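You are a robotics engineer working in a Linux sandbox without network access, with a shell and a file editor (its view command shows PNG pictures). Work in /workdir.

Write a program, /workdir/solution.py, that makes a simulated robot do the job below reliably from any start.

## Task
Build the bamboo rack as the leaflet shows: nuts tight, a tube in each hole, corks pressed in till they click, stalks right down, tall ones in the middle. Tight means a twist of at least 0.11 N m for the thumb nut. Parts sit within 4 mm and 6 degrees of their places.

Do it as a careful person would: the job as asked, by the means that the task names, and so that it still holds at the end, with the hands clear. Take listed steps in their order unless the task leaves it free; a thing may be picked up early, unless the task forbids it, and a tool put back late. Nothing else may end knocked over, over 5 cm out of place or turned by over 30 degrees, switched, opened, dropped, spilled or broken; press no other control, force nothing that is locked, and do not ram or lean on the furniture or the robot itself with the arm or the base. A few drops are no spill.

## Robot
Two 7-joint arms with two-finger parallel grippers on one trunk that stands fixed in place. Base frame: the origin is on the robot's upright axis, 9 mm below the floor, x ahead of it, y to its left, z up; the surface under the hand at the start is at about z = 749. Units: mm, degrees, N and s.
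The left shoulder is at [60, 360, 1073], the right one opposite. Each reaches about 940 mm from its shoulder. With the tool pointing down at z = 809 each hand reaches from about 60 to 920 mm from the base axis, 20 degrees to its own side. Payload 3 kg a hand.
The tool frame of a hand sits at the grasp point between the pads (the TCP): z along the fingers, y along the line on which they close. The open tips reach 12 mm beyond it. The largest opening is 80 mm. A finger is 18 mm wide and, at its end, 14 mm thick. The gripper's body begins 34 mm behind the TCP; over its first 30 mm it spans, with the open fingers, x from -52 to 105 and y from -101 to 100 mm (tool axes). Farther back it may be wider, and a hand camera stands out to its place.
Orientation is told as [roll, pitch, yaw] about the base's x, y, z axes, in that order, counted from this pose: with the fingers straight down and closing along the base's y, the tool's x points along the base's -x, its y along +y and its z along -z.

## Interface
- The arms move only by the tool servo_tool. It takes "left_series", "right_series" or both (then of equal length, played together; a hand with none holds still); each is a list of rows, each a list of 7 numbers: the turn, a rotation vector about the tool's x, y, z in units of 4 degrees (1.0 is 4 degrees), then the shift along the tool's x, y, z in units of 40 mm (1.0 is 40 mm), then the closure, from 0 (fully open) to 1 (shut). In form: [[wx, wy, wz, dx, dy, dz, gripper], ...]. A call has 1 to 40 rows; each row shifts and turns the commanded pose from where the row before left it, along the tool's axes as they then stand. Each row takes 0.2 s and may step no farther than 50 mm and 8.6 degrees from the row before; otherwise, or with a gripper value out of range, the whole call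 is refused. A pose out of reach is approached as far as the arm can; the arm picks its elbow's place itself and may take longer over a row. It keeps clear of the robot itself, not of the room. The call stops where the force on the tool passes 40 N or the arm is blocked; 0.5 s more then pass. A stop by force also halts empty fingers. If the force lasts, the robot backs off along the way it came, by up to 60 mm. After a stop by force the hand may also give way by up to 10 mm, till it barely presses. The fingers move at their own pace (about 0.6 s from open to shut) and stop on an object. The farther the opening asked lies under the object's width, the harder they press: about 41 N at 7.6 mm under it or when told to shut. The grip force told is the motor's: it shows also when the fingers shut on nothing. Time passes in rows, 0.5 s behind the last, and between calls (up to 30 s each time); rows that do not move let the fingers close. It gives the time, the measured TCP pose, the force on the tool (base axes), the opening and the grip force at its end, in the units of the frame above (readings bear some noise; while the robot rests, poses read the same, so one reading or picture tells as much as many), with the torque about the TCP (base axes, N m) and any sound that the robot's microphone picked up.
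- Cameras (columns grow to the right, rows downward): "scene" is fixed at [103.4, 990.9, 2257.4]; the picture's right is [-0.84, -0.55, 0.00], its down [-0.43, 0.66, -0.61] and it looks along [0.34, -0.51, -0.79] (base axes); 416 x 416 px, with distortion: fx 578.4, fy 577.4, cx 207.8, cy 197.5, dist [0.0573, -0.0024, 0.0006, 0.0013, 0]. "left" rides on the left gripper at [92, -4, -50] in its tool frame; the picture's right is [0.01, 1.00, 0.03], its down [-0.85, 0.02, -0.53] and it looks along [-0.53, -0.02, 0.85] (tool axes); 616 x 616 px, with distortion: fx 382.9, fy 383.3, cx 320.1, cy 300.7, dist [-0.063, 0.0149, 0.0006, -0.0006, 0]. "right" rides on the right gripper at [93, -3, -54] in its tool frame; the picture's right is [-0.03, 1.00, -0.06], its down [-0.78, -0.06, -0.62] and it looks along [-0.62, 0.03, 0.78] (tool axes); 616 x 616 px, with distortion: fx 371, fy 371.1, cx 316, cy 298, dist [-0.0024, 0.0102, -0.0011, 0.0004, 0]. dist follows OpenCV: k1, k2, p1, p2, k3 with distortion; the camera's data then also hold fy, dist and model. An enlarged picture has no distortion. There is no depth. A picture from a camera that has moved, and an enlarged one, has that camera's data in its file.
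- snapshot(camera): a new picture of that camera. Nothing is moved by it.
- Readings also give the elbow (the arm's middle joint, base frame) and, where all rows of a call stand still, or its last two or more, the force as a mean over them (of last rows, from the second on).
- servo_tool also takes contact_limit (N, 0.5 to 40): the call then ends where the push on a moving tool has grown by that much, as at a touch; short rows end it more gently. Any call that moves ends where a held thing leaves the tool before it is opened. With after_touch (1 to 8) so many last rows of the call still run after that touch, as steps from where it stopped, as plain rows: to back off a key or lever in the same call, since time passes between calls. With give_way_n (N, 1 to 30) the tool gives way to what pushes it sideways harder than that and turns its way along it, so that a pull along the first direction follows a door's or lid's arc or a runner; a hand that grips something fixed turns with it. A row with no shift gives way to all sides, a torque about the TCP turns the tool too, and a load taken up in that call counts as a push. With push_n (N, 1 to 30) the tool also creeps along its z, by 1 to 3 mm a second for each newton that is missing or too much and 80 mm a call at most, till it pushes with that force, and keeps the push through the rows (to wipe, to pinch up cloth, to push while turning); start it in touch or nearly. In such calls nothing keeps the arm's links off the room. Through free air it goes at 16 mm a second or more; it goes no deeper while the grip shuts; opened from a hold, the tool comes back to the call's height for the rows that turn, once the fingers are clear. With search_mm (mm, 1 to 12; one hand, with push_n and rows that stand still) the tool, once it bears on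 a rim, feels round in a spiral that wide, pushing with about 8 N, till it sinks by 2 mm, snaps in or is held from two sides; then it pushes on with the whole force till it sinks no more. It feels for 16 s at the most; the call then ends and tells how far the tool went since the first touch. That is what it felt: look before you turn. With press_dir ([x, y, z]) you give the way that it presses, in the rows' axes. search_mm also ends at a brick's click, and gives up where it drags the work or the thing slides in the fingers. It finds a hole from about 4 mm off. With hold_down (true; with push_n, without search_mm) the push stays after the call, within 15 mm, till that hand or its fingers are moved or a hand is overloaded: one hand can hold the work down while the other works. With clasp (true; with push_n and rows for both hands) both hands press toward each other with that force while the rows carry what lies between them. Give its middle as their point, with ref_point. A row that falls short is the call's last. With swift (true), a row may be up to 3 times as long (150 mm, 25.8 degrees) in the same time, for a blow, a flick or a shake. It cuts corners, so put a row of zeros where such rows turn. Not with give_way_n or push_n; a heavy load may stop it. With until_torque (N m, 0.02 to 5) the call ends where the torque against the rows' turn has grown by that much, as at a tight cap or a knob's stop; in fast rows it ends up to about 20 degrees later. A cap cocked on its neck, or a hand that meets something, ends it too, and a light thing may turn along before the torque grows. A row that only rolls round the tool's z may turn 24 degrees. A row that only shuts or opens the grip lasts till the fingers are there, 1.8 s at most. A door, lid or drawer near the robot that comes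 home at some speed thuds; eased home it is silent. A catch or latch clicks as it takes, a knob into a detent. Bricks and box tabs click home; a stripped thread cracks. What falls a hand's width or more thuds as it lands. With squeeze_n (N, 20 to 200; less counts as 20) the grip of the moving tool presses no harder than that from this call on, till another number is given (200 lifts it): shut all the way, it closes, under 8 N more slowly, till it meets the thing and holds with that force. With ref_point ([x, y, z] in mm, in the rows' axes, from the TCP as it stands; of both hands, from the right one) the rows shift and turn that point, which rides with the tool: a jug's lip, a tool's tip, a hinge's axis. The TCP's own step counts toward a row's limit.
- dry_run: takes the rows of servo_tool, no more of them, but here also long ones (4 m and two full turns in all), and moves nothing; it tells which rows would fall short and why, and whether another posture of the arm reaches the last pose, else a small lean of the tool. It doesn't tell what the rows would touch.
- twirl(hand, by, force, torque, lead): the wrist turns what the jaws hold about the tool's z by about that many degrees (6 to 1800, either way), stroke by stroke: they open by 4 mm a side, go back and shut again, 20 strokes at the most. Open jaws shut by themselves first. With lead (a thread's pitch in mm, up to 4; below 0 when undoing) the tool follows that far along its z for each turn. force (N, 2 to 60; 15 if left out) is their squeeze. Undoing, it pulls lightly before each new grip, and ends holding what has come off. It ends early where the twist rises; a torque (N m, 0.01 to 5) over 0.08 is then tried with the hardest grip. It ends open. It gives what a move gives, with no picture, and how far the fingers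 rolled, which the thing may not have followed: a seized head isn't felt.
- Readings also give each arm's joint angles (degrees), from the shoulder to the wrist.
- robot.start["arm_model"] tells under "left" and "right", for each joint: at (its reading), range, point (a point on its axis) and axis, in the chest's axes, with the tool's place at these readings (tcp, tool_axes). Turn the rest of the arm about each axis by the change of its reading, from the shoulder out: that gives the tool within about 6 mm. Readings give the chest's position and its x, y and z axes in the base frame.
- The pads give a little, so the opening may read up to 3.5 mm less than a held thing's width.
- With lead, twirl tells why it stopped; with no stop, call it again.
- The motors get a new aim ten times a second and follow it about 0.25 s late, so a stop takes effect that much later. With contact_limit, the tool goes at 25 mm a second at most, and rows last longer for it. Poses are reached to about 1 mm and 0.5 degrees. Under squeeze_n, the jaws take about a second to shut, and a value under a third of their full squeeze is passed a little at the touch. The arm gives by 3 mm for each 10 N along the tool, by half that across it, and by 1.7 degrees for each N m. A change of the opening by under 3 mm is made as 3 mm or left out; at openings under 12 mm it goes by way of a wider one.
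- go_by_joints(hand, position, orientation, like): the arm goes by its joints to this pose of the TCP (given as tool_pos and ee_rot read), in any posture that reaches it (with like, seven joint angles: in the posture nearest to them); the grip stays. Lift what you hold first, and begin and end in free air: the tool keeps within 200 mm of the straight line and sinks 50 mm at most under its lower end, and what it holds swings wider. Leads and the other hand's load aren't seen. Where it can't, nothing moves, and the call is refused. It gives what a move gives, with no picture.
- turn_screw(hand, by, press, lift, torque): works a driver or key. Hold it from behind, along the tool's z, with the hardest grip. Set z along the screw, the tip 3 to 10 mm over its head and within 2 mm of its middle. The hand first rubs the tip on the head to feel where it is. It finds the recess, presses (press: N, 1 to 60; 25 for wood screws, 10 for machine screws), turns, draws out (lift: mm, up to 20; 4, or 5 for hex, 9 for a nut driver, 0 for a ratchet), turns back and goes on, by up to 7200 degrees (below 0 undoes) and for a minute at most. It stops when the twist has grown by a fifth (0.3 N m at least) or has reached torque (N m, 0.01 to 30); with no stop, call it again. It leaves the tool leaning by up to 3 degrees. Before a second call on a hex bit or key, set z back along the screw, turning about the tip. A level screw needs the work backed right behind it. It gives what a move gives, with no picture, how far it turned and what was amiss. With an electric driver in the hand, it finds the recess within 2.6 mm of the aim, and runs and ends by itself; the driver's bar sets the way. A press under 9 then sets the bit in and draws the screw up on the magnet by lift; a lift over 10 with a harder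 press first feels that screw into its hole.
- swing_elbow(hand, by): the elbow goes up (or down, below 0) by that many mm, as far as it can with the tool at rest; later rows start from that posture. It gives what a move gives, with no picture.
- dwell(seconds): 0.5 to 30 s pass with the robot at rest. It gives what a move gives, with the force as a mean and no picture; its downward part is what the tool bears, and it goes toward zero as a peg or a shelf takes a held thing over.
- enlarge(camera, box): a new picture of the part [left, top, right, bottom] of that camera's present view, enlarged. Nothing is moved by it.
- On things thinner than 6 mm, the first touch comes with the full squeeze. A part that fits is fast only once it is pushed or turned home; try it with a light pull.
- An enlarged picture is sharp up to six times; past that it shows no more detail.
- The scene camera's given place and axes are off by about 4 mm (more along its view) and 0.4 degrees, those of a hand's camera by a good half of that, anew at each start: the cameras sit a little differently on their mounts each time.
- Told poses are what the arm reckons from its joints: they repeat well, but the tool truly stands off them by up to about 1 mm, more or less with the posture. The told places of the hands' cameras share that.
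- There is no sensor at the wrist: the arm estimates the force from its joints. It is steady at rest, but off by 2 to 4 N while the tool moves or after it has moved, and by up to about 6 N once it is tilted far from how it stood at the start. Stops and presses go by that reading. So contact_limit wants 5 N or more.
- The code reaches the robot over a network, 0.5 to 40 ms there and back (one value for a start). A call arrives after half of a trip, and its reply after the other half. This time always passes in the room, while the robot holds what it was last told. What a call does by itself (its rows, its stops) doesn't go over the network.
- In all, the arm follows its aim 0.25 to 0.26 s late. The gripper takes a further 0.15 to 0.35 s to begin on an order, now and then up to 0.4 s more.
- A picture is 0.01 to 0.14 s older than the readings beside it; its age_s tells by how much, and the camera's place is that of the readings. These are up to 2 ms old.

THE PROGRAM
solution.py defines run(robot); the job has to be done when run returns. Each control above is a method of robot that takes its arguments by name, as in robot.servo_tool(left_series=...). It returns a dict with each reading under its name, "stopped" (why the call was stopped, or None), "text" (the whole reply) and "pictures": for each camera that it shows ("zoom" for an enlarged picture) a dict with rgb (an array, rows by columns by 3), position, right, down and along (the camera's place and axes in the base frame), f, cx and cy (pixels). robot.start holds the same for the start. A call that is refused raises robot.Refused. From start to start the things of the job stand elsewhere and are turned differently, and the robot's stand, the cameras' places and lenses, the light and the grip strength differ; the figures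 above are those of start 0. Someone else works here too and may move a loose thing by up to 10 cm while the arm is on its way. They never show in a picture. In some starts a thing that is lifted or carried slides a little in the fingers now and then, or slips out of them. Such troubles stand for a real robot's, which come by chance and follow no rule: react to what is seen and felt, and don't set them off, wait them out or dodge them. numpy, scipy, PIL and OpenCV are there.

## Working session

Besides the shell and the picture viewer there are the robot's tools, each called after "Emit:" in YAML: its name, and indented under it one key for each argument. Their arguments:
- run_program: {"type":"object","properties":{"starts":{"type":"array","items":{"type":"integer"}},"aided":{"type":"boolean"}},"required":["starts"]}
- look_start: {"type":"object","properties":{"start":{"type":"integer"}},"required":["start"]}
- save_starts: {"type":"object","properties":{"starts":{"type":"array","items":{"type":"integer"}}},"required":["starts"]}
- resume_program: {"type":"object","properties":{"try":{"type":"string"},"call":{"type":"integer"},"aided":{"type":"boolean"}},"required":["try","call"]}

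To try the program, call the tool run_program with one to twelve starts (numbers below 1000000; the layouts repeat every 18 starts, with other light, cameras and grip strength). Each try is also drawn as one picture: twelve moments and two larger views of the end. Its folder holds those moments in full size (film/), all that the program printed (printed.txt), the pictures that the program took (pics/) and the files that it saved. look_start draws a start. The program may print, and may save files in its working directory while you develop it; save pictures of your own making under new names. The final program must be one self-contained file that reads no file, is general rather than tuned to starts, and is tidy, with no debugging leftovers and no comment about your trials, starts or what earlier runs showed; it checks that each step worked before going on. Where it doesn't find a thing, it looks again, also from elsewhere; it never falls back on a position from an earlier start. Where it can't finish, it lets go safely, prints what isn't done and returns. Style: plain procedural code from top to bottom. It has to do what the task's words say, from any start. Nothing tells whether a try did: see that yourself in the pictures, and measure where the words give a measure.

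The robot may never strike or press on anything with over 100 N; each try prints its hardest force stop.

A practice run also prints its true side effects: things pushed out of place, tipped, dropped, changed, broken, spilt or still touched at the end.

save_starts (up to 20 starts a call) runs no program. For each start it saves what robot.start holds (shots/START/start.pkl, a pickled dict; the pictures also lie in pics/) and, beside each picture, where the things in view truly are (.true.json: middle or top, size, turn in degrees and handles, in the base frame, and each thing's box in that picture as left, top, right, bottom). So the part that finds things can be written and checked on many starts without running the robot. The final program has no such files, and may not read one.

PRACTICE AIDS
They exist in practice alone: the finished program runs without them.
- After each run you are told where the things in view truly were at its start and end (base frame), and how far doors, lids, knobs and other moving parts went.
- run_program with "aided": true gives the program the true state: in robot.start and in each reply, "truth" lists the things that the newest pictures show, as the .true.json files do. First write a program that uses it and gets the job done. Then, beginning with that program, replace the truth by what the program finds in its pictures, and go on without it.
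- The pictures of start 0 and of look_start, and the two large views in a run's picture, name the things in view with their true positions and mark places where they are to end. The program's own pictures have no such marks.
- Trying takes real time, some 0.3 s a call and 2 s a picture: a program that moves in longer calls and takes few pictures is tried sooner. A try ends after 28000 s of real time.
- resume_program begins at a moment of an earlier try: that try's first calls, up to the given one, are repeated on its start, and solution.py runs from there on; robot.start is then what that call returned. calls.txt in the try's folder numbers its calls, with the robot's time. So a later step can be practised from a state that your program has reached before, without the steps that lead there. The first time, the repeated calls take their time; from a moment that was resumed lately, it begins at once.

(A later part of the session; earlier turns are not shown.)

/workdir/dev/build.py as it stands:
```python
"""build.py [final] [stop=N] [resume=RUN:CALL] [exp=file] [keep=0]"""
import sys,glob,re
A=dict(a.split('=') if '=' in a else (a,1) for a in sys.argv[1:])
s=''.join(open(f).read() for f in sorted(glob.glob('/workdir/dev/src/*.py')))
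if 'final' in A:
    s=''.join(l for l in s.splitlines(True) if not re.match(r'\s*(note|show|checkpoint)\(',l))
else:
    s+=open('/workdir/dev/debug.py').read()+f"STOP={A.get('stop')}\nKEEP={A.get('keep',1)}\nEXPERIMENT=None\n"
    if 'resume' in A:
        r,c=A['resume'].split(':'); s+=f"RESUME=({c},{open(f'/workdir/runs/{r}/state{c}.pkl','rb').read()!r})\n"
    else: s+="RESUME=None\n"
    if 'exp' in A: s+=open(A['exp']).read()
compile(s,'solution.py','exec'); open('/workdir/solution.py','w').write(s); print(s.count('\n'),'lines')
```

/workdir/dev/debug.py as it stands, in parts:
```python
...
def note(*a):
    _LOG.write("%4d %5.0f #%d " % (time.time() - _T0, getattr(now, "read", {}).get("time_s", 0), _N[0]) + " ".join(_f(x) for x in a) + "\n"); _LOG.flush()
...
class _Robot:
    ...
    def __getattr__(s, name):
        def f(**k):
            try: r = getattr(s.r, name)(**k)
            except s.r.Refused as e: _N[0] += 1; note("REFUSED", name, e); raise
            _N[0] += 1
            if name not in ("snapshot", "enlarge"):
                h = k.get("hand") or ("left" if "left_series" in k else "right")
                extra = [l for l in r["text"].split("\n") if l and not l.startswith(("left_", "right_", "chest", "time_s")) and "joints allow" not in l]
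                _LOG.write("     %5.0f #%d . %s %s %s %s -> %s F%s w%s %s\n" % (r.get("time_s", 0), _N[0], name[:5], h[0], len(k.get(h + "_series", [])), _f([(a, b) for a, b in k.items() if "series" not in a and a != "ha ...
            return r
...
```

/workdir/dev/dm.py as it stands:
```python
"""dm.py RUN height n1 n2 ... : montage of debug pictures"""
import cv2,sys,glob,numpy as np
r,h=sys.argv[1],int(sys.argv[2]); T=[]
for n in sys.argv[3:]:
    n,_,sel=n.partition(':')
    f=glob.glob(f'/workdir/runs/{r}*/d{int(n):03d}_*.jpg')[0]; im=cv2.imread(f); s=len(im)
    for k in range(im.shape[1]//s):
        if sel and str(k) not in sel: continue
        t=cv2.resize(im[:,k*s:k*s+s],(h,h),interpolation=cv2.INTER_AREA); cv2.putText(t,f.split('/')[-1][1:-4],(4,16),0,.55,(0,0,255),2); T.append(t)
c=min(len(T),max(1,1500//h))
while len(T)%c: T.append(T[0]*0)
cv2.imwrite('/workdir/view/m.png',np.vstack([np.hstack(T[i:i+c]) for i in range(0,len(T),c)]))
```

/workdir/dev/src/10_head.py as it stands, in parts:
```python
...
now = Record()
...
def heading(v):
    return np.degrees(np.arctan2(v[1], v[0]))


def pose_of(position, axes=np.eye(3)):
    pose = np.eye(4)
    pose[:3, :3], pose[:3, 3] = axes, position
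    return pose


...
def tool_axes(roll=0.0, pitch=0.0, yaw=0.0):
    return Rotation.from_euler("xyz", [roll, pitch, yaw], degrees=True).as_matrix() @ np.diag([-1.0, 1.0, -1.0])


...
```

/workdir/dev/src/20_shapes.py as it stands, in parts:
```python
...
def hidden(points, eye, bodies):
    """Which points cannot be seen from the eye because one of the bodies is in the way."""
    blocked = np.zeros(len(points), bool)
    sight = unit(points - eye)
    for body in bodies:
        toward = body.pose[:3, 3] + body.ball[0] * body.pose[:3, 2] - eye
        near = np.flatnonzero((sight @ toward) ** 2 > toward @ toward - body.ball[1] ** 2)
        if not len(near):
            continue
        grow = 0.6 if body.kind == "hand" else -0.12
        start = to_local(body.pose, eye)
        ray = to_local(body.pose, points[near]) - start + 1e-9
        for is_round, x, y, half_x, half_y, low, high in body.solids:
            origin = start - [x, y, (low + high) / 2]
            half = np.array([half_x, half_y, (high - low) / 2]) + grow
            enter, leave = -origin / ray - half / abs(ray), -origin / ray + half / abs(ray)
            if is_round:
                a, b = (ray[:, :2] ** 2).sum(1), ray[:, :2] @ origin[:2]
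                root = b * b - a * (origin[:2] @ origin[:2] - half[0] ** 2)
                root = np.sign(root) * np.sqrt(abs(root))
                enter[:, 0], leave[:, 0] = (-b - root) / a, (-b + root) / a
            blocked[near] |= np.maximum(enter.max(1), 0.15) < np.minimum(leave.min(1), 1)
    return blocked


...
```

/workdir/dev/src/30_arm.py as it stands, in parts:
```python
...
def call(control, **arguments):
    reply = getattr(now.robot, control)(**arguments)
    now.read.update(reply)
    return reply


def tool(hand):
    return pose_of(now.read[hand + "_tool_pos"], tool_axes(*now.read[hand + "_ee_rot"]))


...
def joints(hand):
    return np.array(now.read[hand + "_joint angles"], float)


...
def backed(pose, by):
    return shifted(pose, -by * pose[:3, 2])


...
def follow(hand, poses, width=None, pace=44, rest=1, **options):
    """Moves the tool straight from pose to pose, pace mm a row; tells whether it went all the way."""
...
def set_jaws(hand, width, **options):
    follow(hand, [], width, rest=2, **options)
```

View /workdir/runs/012_start1/film.png

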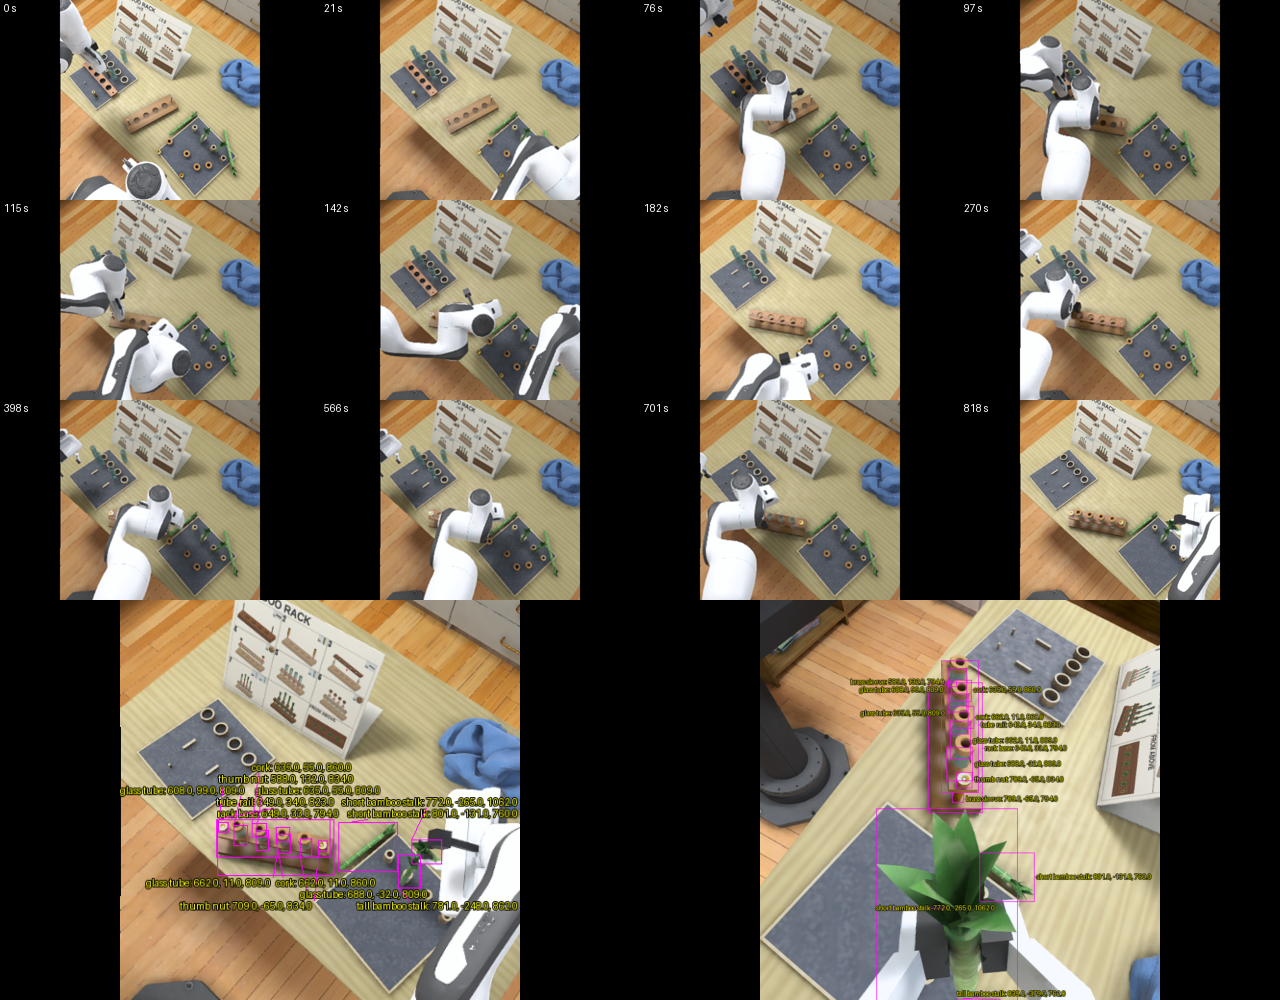

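```bash
cd /workdir; ls runs/012_start1/*.jpg | xargs -n1 basename | tail -25 | tr '\n' ' ';  python3 dev/dm.py 012 490 27 28 29:1 32 42 44 45 46:1
```

```text
d023_pick.jpg d024_align.jpg d025_in.jpg d026_done.jpg d027_pick.jpg d028_align.jpg d029_align.jpg d030_align.jpg d031_in.jpg d032_done.jpg d033_pick.jpg d034_align.jpg d035_align.jpg d036_in.jpg d037_done.jpg d038_pick.jpg d039_align.jpg d040_in.jpg d041_done.jpg d042_pick.jpg d043_align.jpg d044_align.jpg d045_in.jpg d046_done.jpg d047_pick.jpg 
```

View /workdir/view/m.png

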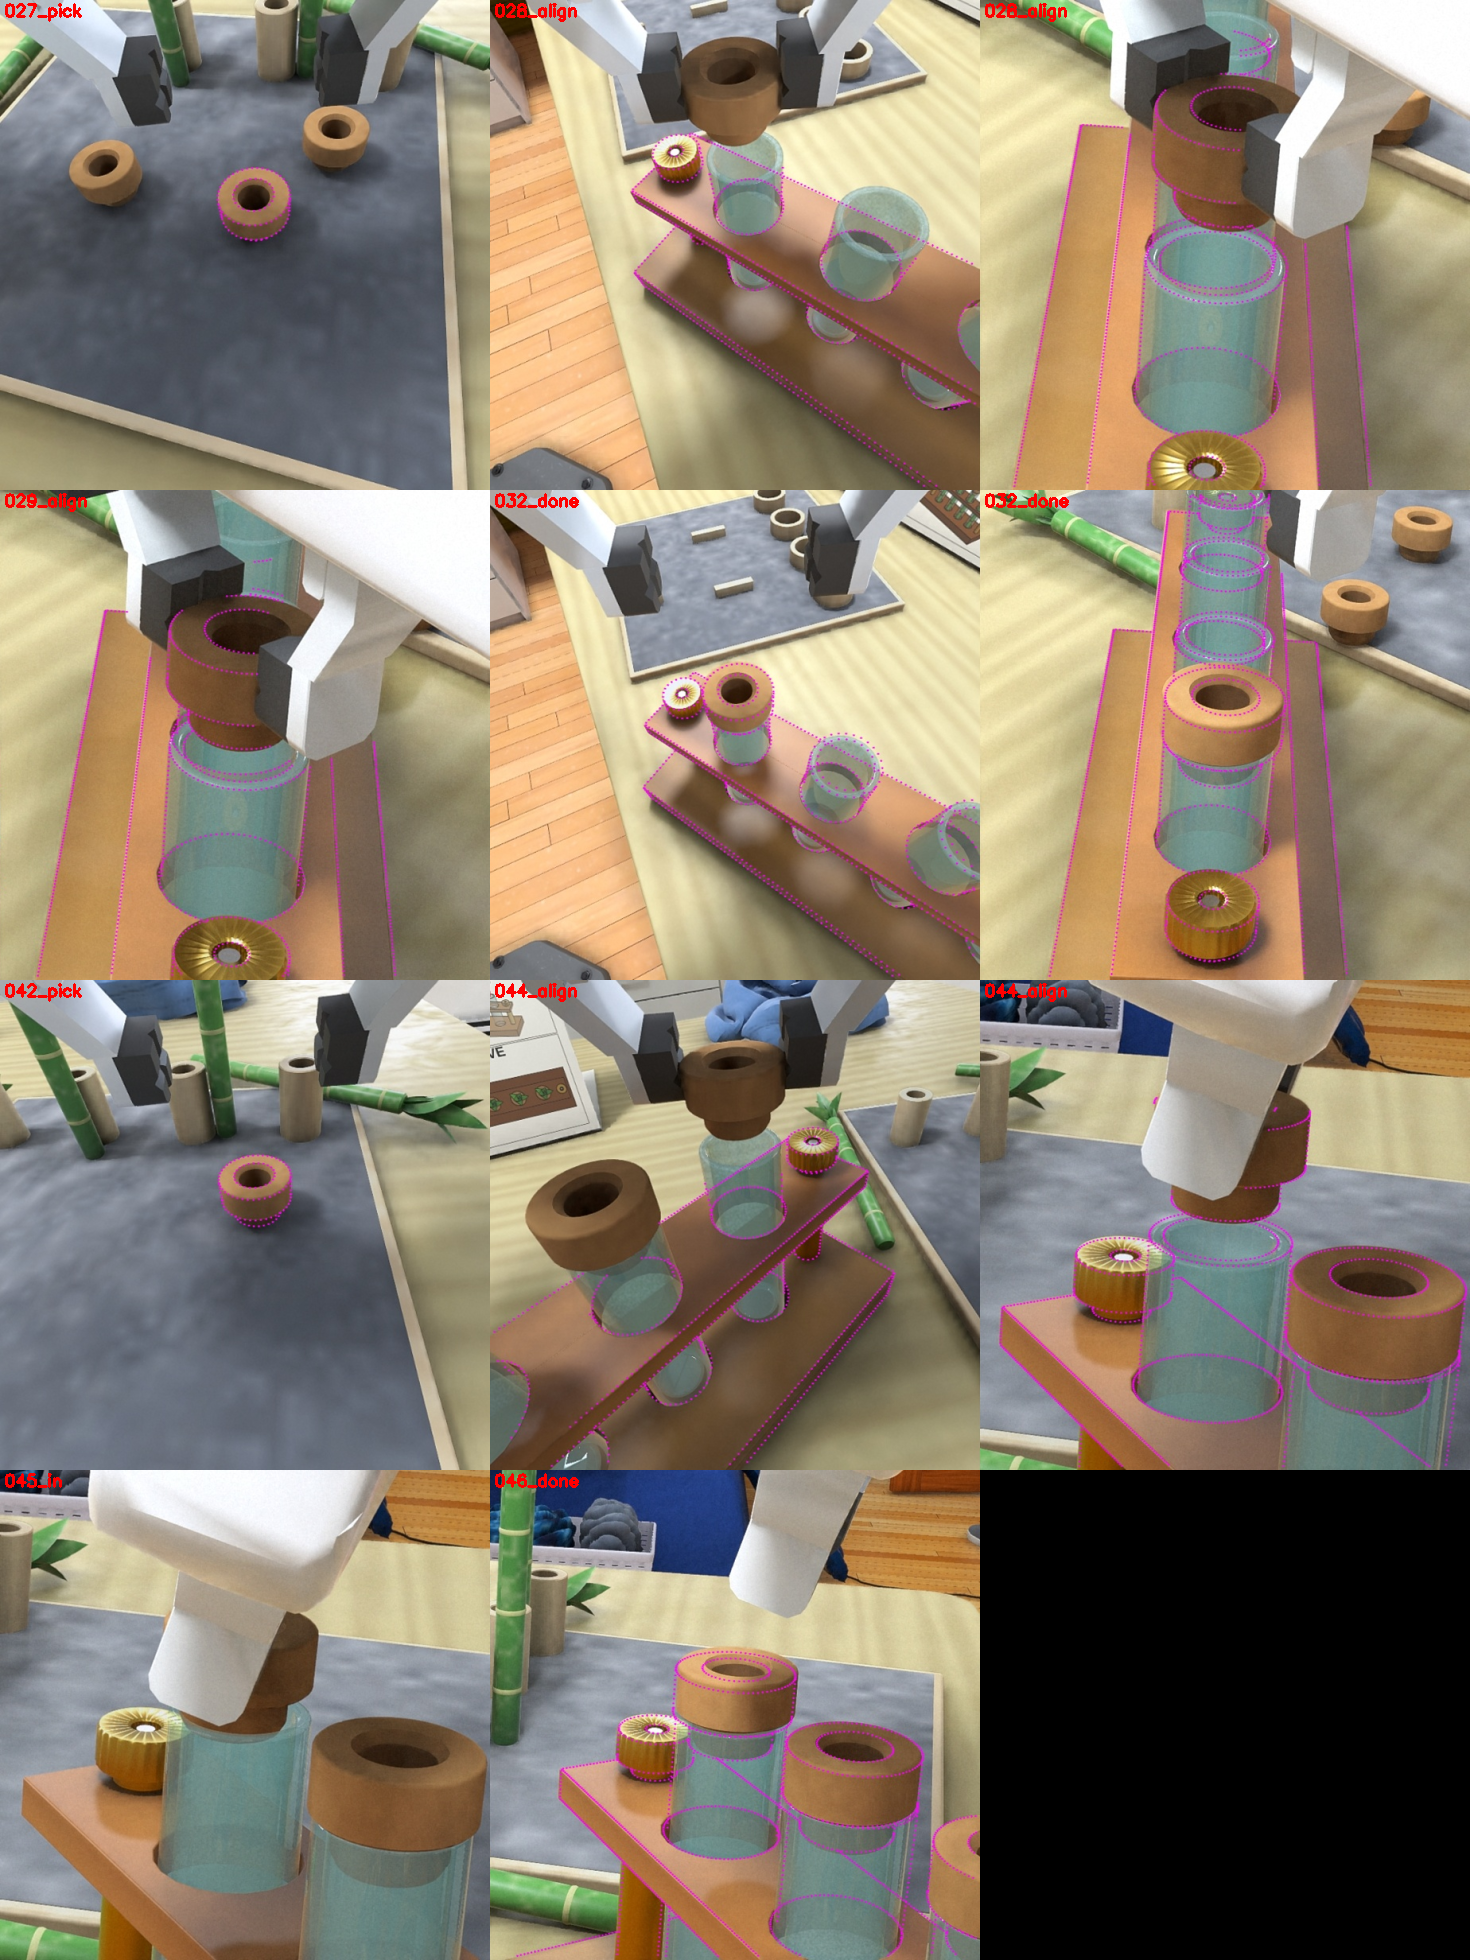

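```bash
cd /workdir/dev; python3 - <<'E'
s=open('src/20_shapes.py').read()
s=s.replace("blocked[near] |= np.maximum(enter.max(1), 0.15) < np.minimum(leave.min(1), 1)","blocked[near] |= (0 < enter.max(1)) & (enter.max(1) < np.minimum(leave.min(1), 1))")
open('src/20_shapes.py','w').write(s)
d=open('debug.py').read().replace('and "joints allow" not in l','and "joints allow" not in l and "stops so far" not in l')
open('debug.py','w').write(d)
E
cat > /tmp/e1.py <<'E'
def EXPERIMENT():
    h='right'
    def tr():
        T=now.robot.snapshot(camera='left')['truth']; note([(t['name'],t['centre'],t.get('turn'),t.get('yaw'),t.get('turn_deg')) for t in T if t['name'] in('rack base','thumb nut')], [k for k in T[0]])
    note(joints(h),now.read[h+'_elbow'],joints('left'),now.read['left_elbow']); call('swing_elbow',hand='left',by=80); note(joints('left'),now.read['left_elbow']); call('swing_elbow',hand=h,by=80); note(joints(h),now.read[h+'_elbow'])
    g=pose_of([588.2,132.8,843],tool_axes(0,0,heading(-tool(h)[:3,0])))
    follow(h,[backed(g,40),g],pace=10); tr()
    for tq in (0.1,0.15):
        set_jaws(h,0); call('dwell',seconds=0.5); note('tq0',now.read[h+'_wrist_torque'],now.read[h+'_ee_rot'])
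        for k in range(4):
            call('servo_tool',right_series=[[0,0,0.4,0,0,0,1]]+[[0]*6+[1]]*2); note('tq',now.read[h+'_wrist_torque'],now.read[h+'_ee_rot'])
            if abs(now.read[h+'_wrist_torque'][2])>tq: break
        set_jaws(h,32); tr()
    for tq in (0.2,0.3,0.45,0.7):
        call('twirl',hand=h,by=30,lead=1.0,torque=tq); tr()
E
python3 build.py resume=011_start1:137 exp=/tmp/e1.py
```

```text
1603 lines
```

Emit:
resume_program:
  try: "011_start1"
  call: 137
  aided: true

```text
start 1: the program ran to its end; ended at 419 s after 22 calls; force stops 0; side effects: none; picture: runs/013_start1/film.png
truly, at the start (base frame, mm): rack base middle [726.0, 21.0, 794.0], turned -17.0 degrees; brass sleeve middle [731.0, 337.0, 781.0], turned -82.0 degrees; brass sleeve middle [606.0, 292.0, 781.0], turned -79.0 degrees; tube rail middle [687.0, 350.0, 770.0], turned -96.0 degrees; glass tube middle [761.0, 460.0, 805.0], turned 20.0 degrees; glass tube middle [753.0, 410.0, 805.0], turned 3.0 degrees; glass tube middle [852.0, 338.0, 797.0], turned -73.0 degrees; glass tube middle [741.0, 298.0, 805.0], turned 40.0 degrees; short bamboo stalk middle [801.0, -130.0, 760.0], turned 81.0 degrees; tall bamboo stalk middle [781.0, -248.0, 862.0], turned 90.0 degrees; tall bamboo stalk middle [832.0, -376.0, 763.0], turned -41.0 degrees; short bamboo stalk middle [792.0, -325.0, 846.0], turned 165.0 degrees; thumb nut middle [616.0, -136.0, 762.0], turned 158.0 degrees; thumb nut middle [609.0, -279.0, 762.0], turned -38.0 degrees; cork middle [683.0, -139.0, 766.0], turned 47.0 degrees; cork middle [695.0, -235.0, 766.0], turned 130.0 degrees
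truly, at the end (base frame, mm): rack base middle [650.0, 35.0, 794.0], turned -58.0 degrees; brass sleeve middle [711.0, -63.0, 794.0], turned -21.0 degrees; brass sleeve middle [589.0, 133.0, 794.0], turned -91.0 degrees; tube rail middle [649.0, 36.0, 823.0], turned -58.0 degrees; glass tube middle [761.0, 460.0, 805.0], turned 20.0 degrees; glass tube middle [753.0, 410.0, 805.0], turned 3.0 degrees; glass tube middle [852.0, 338.0, 797.0], turned -73.0 degrees; glass tube middle [741.0, 298.0, 805.0], turned 40.0 degrees; short bamboo stalk middle [801.0, -131.0, 760.0], turned 81.0 degrees; tall bamboo stalk middle [781.0, -248.0, 862.0], turned 90.0 degrees; tall bamboo stalk middle [835.0, -379.0, 762.0], turned -40.0 degrees; short bamboo stalk middle [792.0, -325.0, 846.0], turned 165.0 degrees; thumb nut middle [588.0, 133.0, 834.0], turned -29.0 degrees; thumb nut middle [609.0, -279.0, 762.0], turned -38.0 degrees; cork middle [683.0, -139.0, 766.0], turned 47.0 degrees; cork middle [695.0, -235.0, 766.0], turned 130.0 degrees
```

```bash
cd /workdir; cut -c1-250 runs/013_start1/log.txt | grep -v "servo r 3"
```

```text
   0   380 #137 [30.8 50.9 18.4 67.5 -13.6 72 -35] [299.9 -187 1212.2] [-0.1 8.6 -10.6 123.5 45.7 65.7 -126.9] [187 375.2 1373]
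       381 #138 . swing l 0 [[by 80]] -> [591.4 350.7 985.4] F[0.9 0.2 0.1] w79.9 left hand out of reach, approached as far as the arm can: row 1
   0   381 #138 [-0.1 8.6 -10.6 123.5 45.7 65.7 -126.9] [187 375.2 1373]
       382 #139 . swing r 0 [[by 80]] -> [594.9 137.5 897.1] F[0.2 0.6 0.6] w34.3 right hand out of reach, approached as far as the arm can: row 1
   1   382 #139 [30.8 50.9 18.4 67.5 -13.6 72 -35] [299.9 -187 1212.2]
       384 #140 . servo r 10 [] -> [588.8 133 842.7] F[-0.4 0.7 0.5] w34.3 
   3   384 #141 [[rack base [649 35 794] None -58 None] [thumb nut [588 133 834] None -25 None] [thumb nut [609 -279 762] None -38 None]] [name centre size yaw tilt foot_top_z]
       386 #142 . servo r 2 [] -> [588.8 133.3 842.8] F[-0.5 2.1 0.2] w18.7 
       387 #143 . dwell r 0 [[seconds 0.5]] -> [588.8 133.3 842.8] F[-0.2 2.5 0.1] w18.6 
   8   387 #143 tq0 [-0.08 -0.14 0.2] [0 0 84.4]
  10   388 #144 tq [0.01 -0.05 0.25] [0 0 83.2]
       389 #145 . servo r 2 [] -> [588.6 133.1 842.8] F[-0.2 0.3 -0.1] w31.6 
  12   389 #146 [[rack base [650 35 794] None -58 None] [thumb nut [588 133 834] None -27 None] [thumb nut [609 -279 762] None -38 None]] [name centre size yaw tilt foot_top_z]
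       390 #147 . servo r 2 [] -> [588.6 133.1 842.8] F[0.1 0.3 0] w18.7 
       391 #148 . dwell r 0 [[seconds 0.5]] -> [588.6 133.1 842.8] F[-0.1 0.1 0.1] w18.7 
  16   391 #148 tq0 [0.07 0.01 0.14] [0 0 82.9]
  19   393 #149 tq [-0.03 -0.15 0.19] [0 0 81.7]
       394 #150 . servo r 2 [] -> [588.7 133.1 842.9] F[0.3 1.2 1.3] w31.7 
  21   394 #151 [[rack base [650 35 794] None -58 None] [thumb nut [588 133 834] None -29 None] [thumb nut [609 -279 762] None -38 None]] [name centre size yaw tilt foot_top_z]
       400 #152 . twirl r 0 [[by 30] [lead 1] [torque 0.2]] -> [588.7 132.9 842.9] F[-0.1 0.1 0.4] w30.8 fingers rolled: 30.0 | strokes: 1
  31   400 #153 [[rack base [650 35 794] None -58 None] [thumb nut [588 133 834] None -29 None] [thumb nut [609 -279 762] None -38 None]] [name centre size yaw tilt foot_top_z]
       406 #154 . twirl r 0 [[by 30] [lead 1] [torque 0.3]] -> [588.9 132.9 842.7] F[-0.7 1.1 -0.2] w32.1 fingers rolled: 30.0 | strokes: 1
  40   406 #155 [[rack base [650 35 794] None -58 None] [thumb nut [588 133 834] None -29 None] [thumb nut [609 -279 762] None -38 None]] [name centre size yaw tilt foot_top_z]
       413 #156 . twirl r 0 [[by 30] [lead 1] [torque 0.45]] -> [588.8 133.1 842.8] F[-0.5 1.6 -0.2] w31.8 fingers rolled: 30.0 | strokes: 1
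  51   413 #157 [[rack base [650 35 794] None -58 None] [thumb nut [588 133 834] None -29 None] [thumb nut [609 -279 762] None -38 None]] [name centre size yaw tilt foot_top_z]
       418 #158 . twirl r 0 [[by 30] [lead 1] [torque 0.7]] -> [588.8 132.6 842.8] F[-0.5 0.5 0.5] w29.8 fingers rolled: 30.0 | strokes: 1
  60   418 #159 [[rack base [650 35 794] None -58 None] [thumb nut [588 133 834] None -29 None] [thumb nut [609 -279 762] None -38 None]] [name centre size yaw tilt foot_top_z]
  60   418 #159 END
```

```bash
cd /workdir/dev; cat > /tmp/e1.py <<'E'
def EXPERIMENT():
    h='right'
    def tr():
        T=now.robot.snapshot(camera='left')['truth']; return [t.get('yaw') for t in T if t['name'] in('rack base','thumb nut')][:2]
    def tz():
        call('dwell',seconds=1.0); return now.read[h+'_wrist_torque'][2]
    g=pose_of([588.2,132.8,843],tool_axes(0,0,heading(-tool(h)[:3,0])))
    follow(h,[backed(g,40),g],pace=10); note('start',tr())
    for sq,deg in ((20,1),(20,1),(20,2),(20,2),(20,4),(20,6),(20,10),(20,10),(200,4),(200,6),(200,10),(200,10)):
        set_jaws(h,0,squeeze_n=sq); a=tz()
        call('servo_tool',right_series=[[0,0,0.25,0,0,0,1]]*deg); b=tz(); y=now.read[h+'_ee_rot'][2]
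        set_jaws(h,32); c=tz(); note('RES',sq,deg,'yaw',y,'tz',a,b,c,'held',b-c,tr())
E
python3 build.py resume=011_start1:137 exp=/tmp/e1.py
```

```text
1600 lines
```

Emit:
resume_program:
  try: "011_start1"
  call: 137
  aided: true

```text
start 1: the program ran to its end; ended at 491 s after 86 calls; force stops 0; side effects: none; picture: runs/014_start1/film.png
truly, at the start (base frame, mm): rack base middle [726.0, 21.0, 794.0], turned -17.0 degrees; brass sleeve middle [731.0, 337.0, 781.0], turned -82.0 degrees; brass sleeve middle [606.0, 292.0, 781.0], turned -79.0 degrees; tube rail middle [687.0, 350.0, 770.0], turned -96.0 degrees; glass tube middle [761.0, 460.0, 805.0], turned 20.0 degrees; glass tube middle [753.0, 410.0, 805.0], turned 3.0 degrees; glass tube middle [852.0, 338.0, 797.0], turned -73.0 degrees; glass tube middle [741.0, 298.0, 805.0], turned 40.0 degrees; short bamboo stalk middle [801.0, -130.0, 760.0], turned 81.0 degrees; tall bamboo stalk middle [781.0, -248.0, 862.0], turned 90.0 degrees; tall bamboo stalk middle [832.0, -376.0, 763.0], turned -41.0 degrees; short bamboo stalk middle [792.0, -325.0, 846.0], turned 165.0 degrees; thumb nut middle [616.0, -136.0, 762.0], turned 158.0 degrees; thumb nut middle [609.0, -279.0, 762.0], turned -38.0 degrees; cork middle [683.0, -139.0, 766.0], turned 47.0 degrees; cork middle [695.0, -235.0, 766.0], turned 130.0 degrees
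truly, at the end (base frame, mm): rack base middle [650.0, 36.0, 794.0], turned -58.0 degrees; brass sleeve middle [711.0, -63.0, 794.0], turned -21.0 degrees; brass sleeve middle [590.0, 134.0, 794.0], turned -91.0 degrees; tube rail middle [649.0, 36.0, 823.0], turned -58.0 degrees; glass tube middle [761.0, 460.0, 805.0], turned 20.0 degrees; glass tube middle [753.0, 410.0, 805.0], turned 3.0 degrees; glass tube middle [852.0, 338.0, 797.0], turned -73.0 degrees; glass tube middle [741.0, 298.0, 805.0], turned 40.0 degrees; short bamboo stalk middle [801.0, -131.0, 760.0], turned 81.0 degrees; tall bamboo stalk middle [781.0, -248.0, 862.0], turned 90.0 degrees; tall bamboo stalk middle [835.0, -379.0, 762.0], turned -40.0 degrees; short bamboo stalk middle [792.0, -325.0, 846.0], turned 165.0 degrees; thumb nut middle [589.0, 134.0, 834.0], turned -34.0 degrees; thumb nut middle [609.0, -279.0, 762.0], turned -38.0 degrees; cork middle [683.0, -139.0, 766.0], turned 47.0 degrees; cork middle [695.0, -235.0, 766.0], turned 130.0 degrees
```

```bash
cd /workdir; cut -c1-250 runs/014_start1/log.txt | grep -E "RES|start|heard|stop"
```

```text
   2   383 #139 start [-58 -25]
  14   392 #146 RES 20 1 yaw 83.5 tz 0.1 0.09 0.01 held 0.08 [-58 -26]
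  25   400 #153 RES 20 1 yaw 82.5 tz 0.12 0.18 0.04 held 0.14 [-58 -27]
  38   408 #160 RES 20 2 yaw 80.3 tz 0.14 0.21 0.06 held 0.15 [-58 -27]
  49   417 #167 RES 20 2 yaw 78.7 tz 0.14 0.07 0.07 held 0 [-58 -28]
  62   426 #174 RES 20 4 yaw 74.4 tz 0.15 0.07 0 held 0.07 [-58 -28]
  75   435 #181 RES 20 6 yaw 68.7 tz 0.06 0.11 -0.06 held 0.17 [-58 -28]
  90   445 #188 RES 20 10 yaw 58.6 tz 0 0 0.04 held -0.04 [-58 -28]
 103   454 #195 RES 20 10 yaw 48.1 tz -0.02 -0.02 0.02 held -0.04 [-58 -28]
 116   463 #202 RES 200 4 yaw 44.4 tz -0.07 0.01 0.11 held -0.1 [-58 -28]
 130   472 #209 RES 200 6 yaw 38.4 tz 0.01 0.03 -0.03 held 0.06 [-58 -28]
 146   481 #216 RES 200 10 yaw 28.5 tz 0.05 0.19 0.03 held 0.16 [-58 -33]
 160   491 #223 RES 200 10 yaw 18.3 tz 0.19 0.16 0.05 held 0.11 [-58 -34]
```

```bash
cd /workdir/dev; cat > /tmp/e1.py <<'E'
def EXPERIMENT():
    h='right'
    def tr():
        T=now.robot.snapshot(camera='left')['truth']; return [t.get('yaw') for t in T if t['name'] in('rack base','thumb nut')][:2]
    g=pose_of([588.2,132.8,843],tool_axes(0,0,heading(-tool(h)[:3,0])))
    follow(h,[backed(g,40),backed(g,8)],pace=10); note('start',tr())
    for lim in (10,16,22,30):
        follow(h,[backed(g,10)],pace=10); set_jaws(h,0,squeeze_n=20)
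        ok=follow(h,[backed(g,-1)],pace=4,contact_limit=lim,rest=0); note('RES axial',lim,'slipped' if ok else 'held',now.read[h+'_contact_force'],tool(h)[2,3]); set_jaws(h,32)
    follow(h,[g],pace=10)
    for f in (6,10,15,20,30,45,60):
        call('twirl',hand=h,by=25,force=f); note('RES',f,tr())
E
python3 build.py resume=011_start1:137 exp=/tmp/e1.py
```

```text
1600 lines
```

Emit:
resume_program:
  try: "011_start1"
  call: 137
  aided: true

```text
start 1: the program ran to its end; ended at 461 s after 33 calls; force stops 1, the hardest at 42 N; side effects: none; picture: runs/015_start1/film.png
truly, at the start (base frame, mm): rack base middle [726.0, 21.0, 794.0], turned -17.0 degrees; brass sleeve middle [731.0, 337.0, 781.0], turned -82.0 degrees; brass sleeve middle [606.0, 292.0, 781.0], turned -79.0 degrees; tube rail middle [687.0, 350.0, 770.0], turned -96.0 degrees; glass tube middle [761.0, 460.0, 805.0], turned 20.0 degrees; glass tube middle [753.0, 410.0, 805.0], turned 3.0 degrees; glass tube middle [852.0, 338.0, 797.0], turned -73.0 degrees; glass tube middle [741.0, 298.0, 805.0], turned 40.0 degrees; short bamboo stalk middle [801.0, -130.0, 760.0], turned 81.0 degrees; tall bamboo stalk middle [781.0, -248.0, 862.0], turned 90.0 degrees; tall bamboo stalk middle [832.0, -376.0, 763.0], turned -41.0 degrees; short bamboo stalk middle [792.0, -325.0, 846.0], turned 165.0 degrees; thumb nut middle [616.0, -136.0, 762.0], turned 158.0 degrees; thumb nut middle [609.0, -279.0, 762.0], turned -38.0 degrees; cork middle [683.0, -139.0, 766.0], turned 47.0 degrees; cork middle [695.0, -235.0, 766.0], turned 130.0 degrees
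truly, at the end (base frame, mm): rack base middle [647.0, 34.0, 794.0], turned -59.0 degrees; brass sleeve middle [706.0, -65.0, 794.0], turned -22.0 degrees; brass sleeve middle [589.0, 134.0, 794.0], turned -92.0 degrees; tube rail middle [647.0, 35.0, 823.0], turned -59.0 degrees; glass tube middle [761.0, 460.0, 805.0], turned 20.0 degrees; glass tube middle [753.0, 410.0, 805.0], turned 3.0 degrees; glass tube middle [852.0, 338.0, 797.0], turned -73.0 degrees; glass tube middle [741.0, 298.0, 805.0], turned 40.0 degrees; short bamboo stalk middle [801.0, -131.0, 760.0], turned 81.0 degrees; tall bamboo stalk middle [781.0, -248.0, 862.0], turned 90.0 degrees; tall bamboo stalk middle [835.0, -379.0, 762.0], turned -40.0 degrees; short bamboo stalk middle [792.0, -325.0, 846.0], turned 165.0 degrees; thumb nut middle [588.0, 134.0, 834.0], turned -34.0 degrees; thumb nut middle [609.0, -279.0, 762.0], turned -38.0 degrees; cork middle [683.0, -139.0, 766.0], turned 47.0 degrees; cork middle [695.0, -235.0, 766.0], turned 130.0 degrees
```

```bash
cd /workdir; cut -c1-200 runs/015_start1/log.txt | grep -E "RES|start|heard|twirl"
```

```text
   2   383 #139 start [-58 -25]
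   6   387 #142 RES axial 10 held [-0.6 0.2 0] 852.7
  12   392 #146 RES axial 16 held [-0.6 1.4 0.4] 852.7
  18   398 #150 RES axial 22 held [0.9 0.4 0.7] 852.6
  23   404 #154 RES axial 30 slipped [-4.5 -1.3 16.2] 852.4
       413 #157 . twirl r 0 [[by 25] [force 6]] -> [588.2 132.6 839.9] F[-0.4 1.2 -0.6] w30.2 fingers rolled: 25.0 | strokes: 1
  38   413 #158 RES 6 [-58 -26]
       419 #159 . twirl r 0 [[by 25] [force 10]] -> [588.1 132.7 839.8] F[-0.7 1 0.9] w32.5 fingers rolled: 25.0 | strokes: 1
  48   419 #160 RES 10 [-58 -27]
       425 #161 . twirl r 0 [[by 25] [force 15]] -> [588.2 132.7 839.8] F[0.7 1.6 -0.3] w31.1 fingers rolled: 25.0 | strokes: 1
  59   425 #162 RES 15 [-58 -28]
       431 #163 . twirl r 0 [[by 25] [force 20]] -> [588.2 132.8 839.8] F[-1 1.4 0.1] w31.7 fingers rolled: 25.0 | strokes: 1
  70   431 #164 RES 20 [-58 -28]
       443 #165 . twirl r 0 [[by 25] [force 30]] -> [588.5 132.6 839.9] F[-0.1 1.8 0.6] w30.8 fingers rolled: 7.0 | strokes: 2 | stopped: it turns too hard, or the strokes slip, at about 0.25 N m
  88   443 #166 RES 30 [-58 -29]
       448 #167 . twirl r 0 [[by 25] [force 45]] -> [588.3 132.6 839.9] F[-0.2 1 0.3] w32.1 fingers rolled: 25.0 | strokes: 1
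  98   448 #168 RES 45 [-58 -29]
       461 #169 . twirl r 0 [[by 25] [force 60]] -> [588.6 132.8 839.9] F[0 0.9 0] w30.8 fingers rolled: 14.0 | strokes: 2 | stopped: it turns too hard, or the strokes slip, at about 0.43 N m
 120   461 #170 RES 60 [-59 -34]
```

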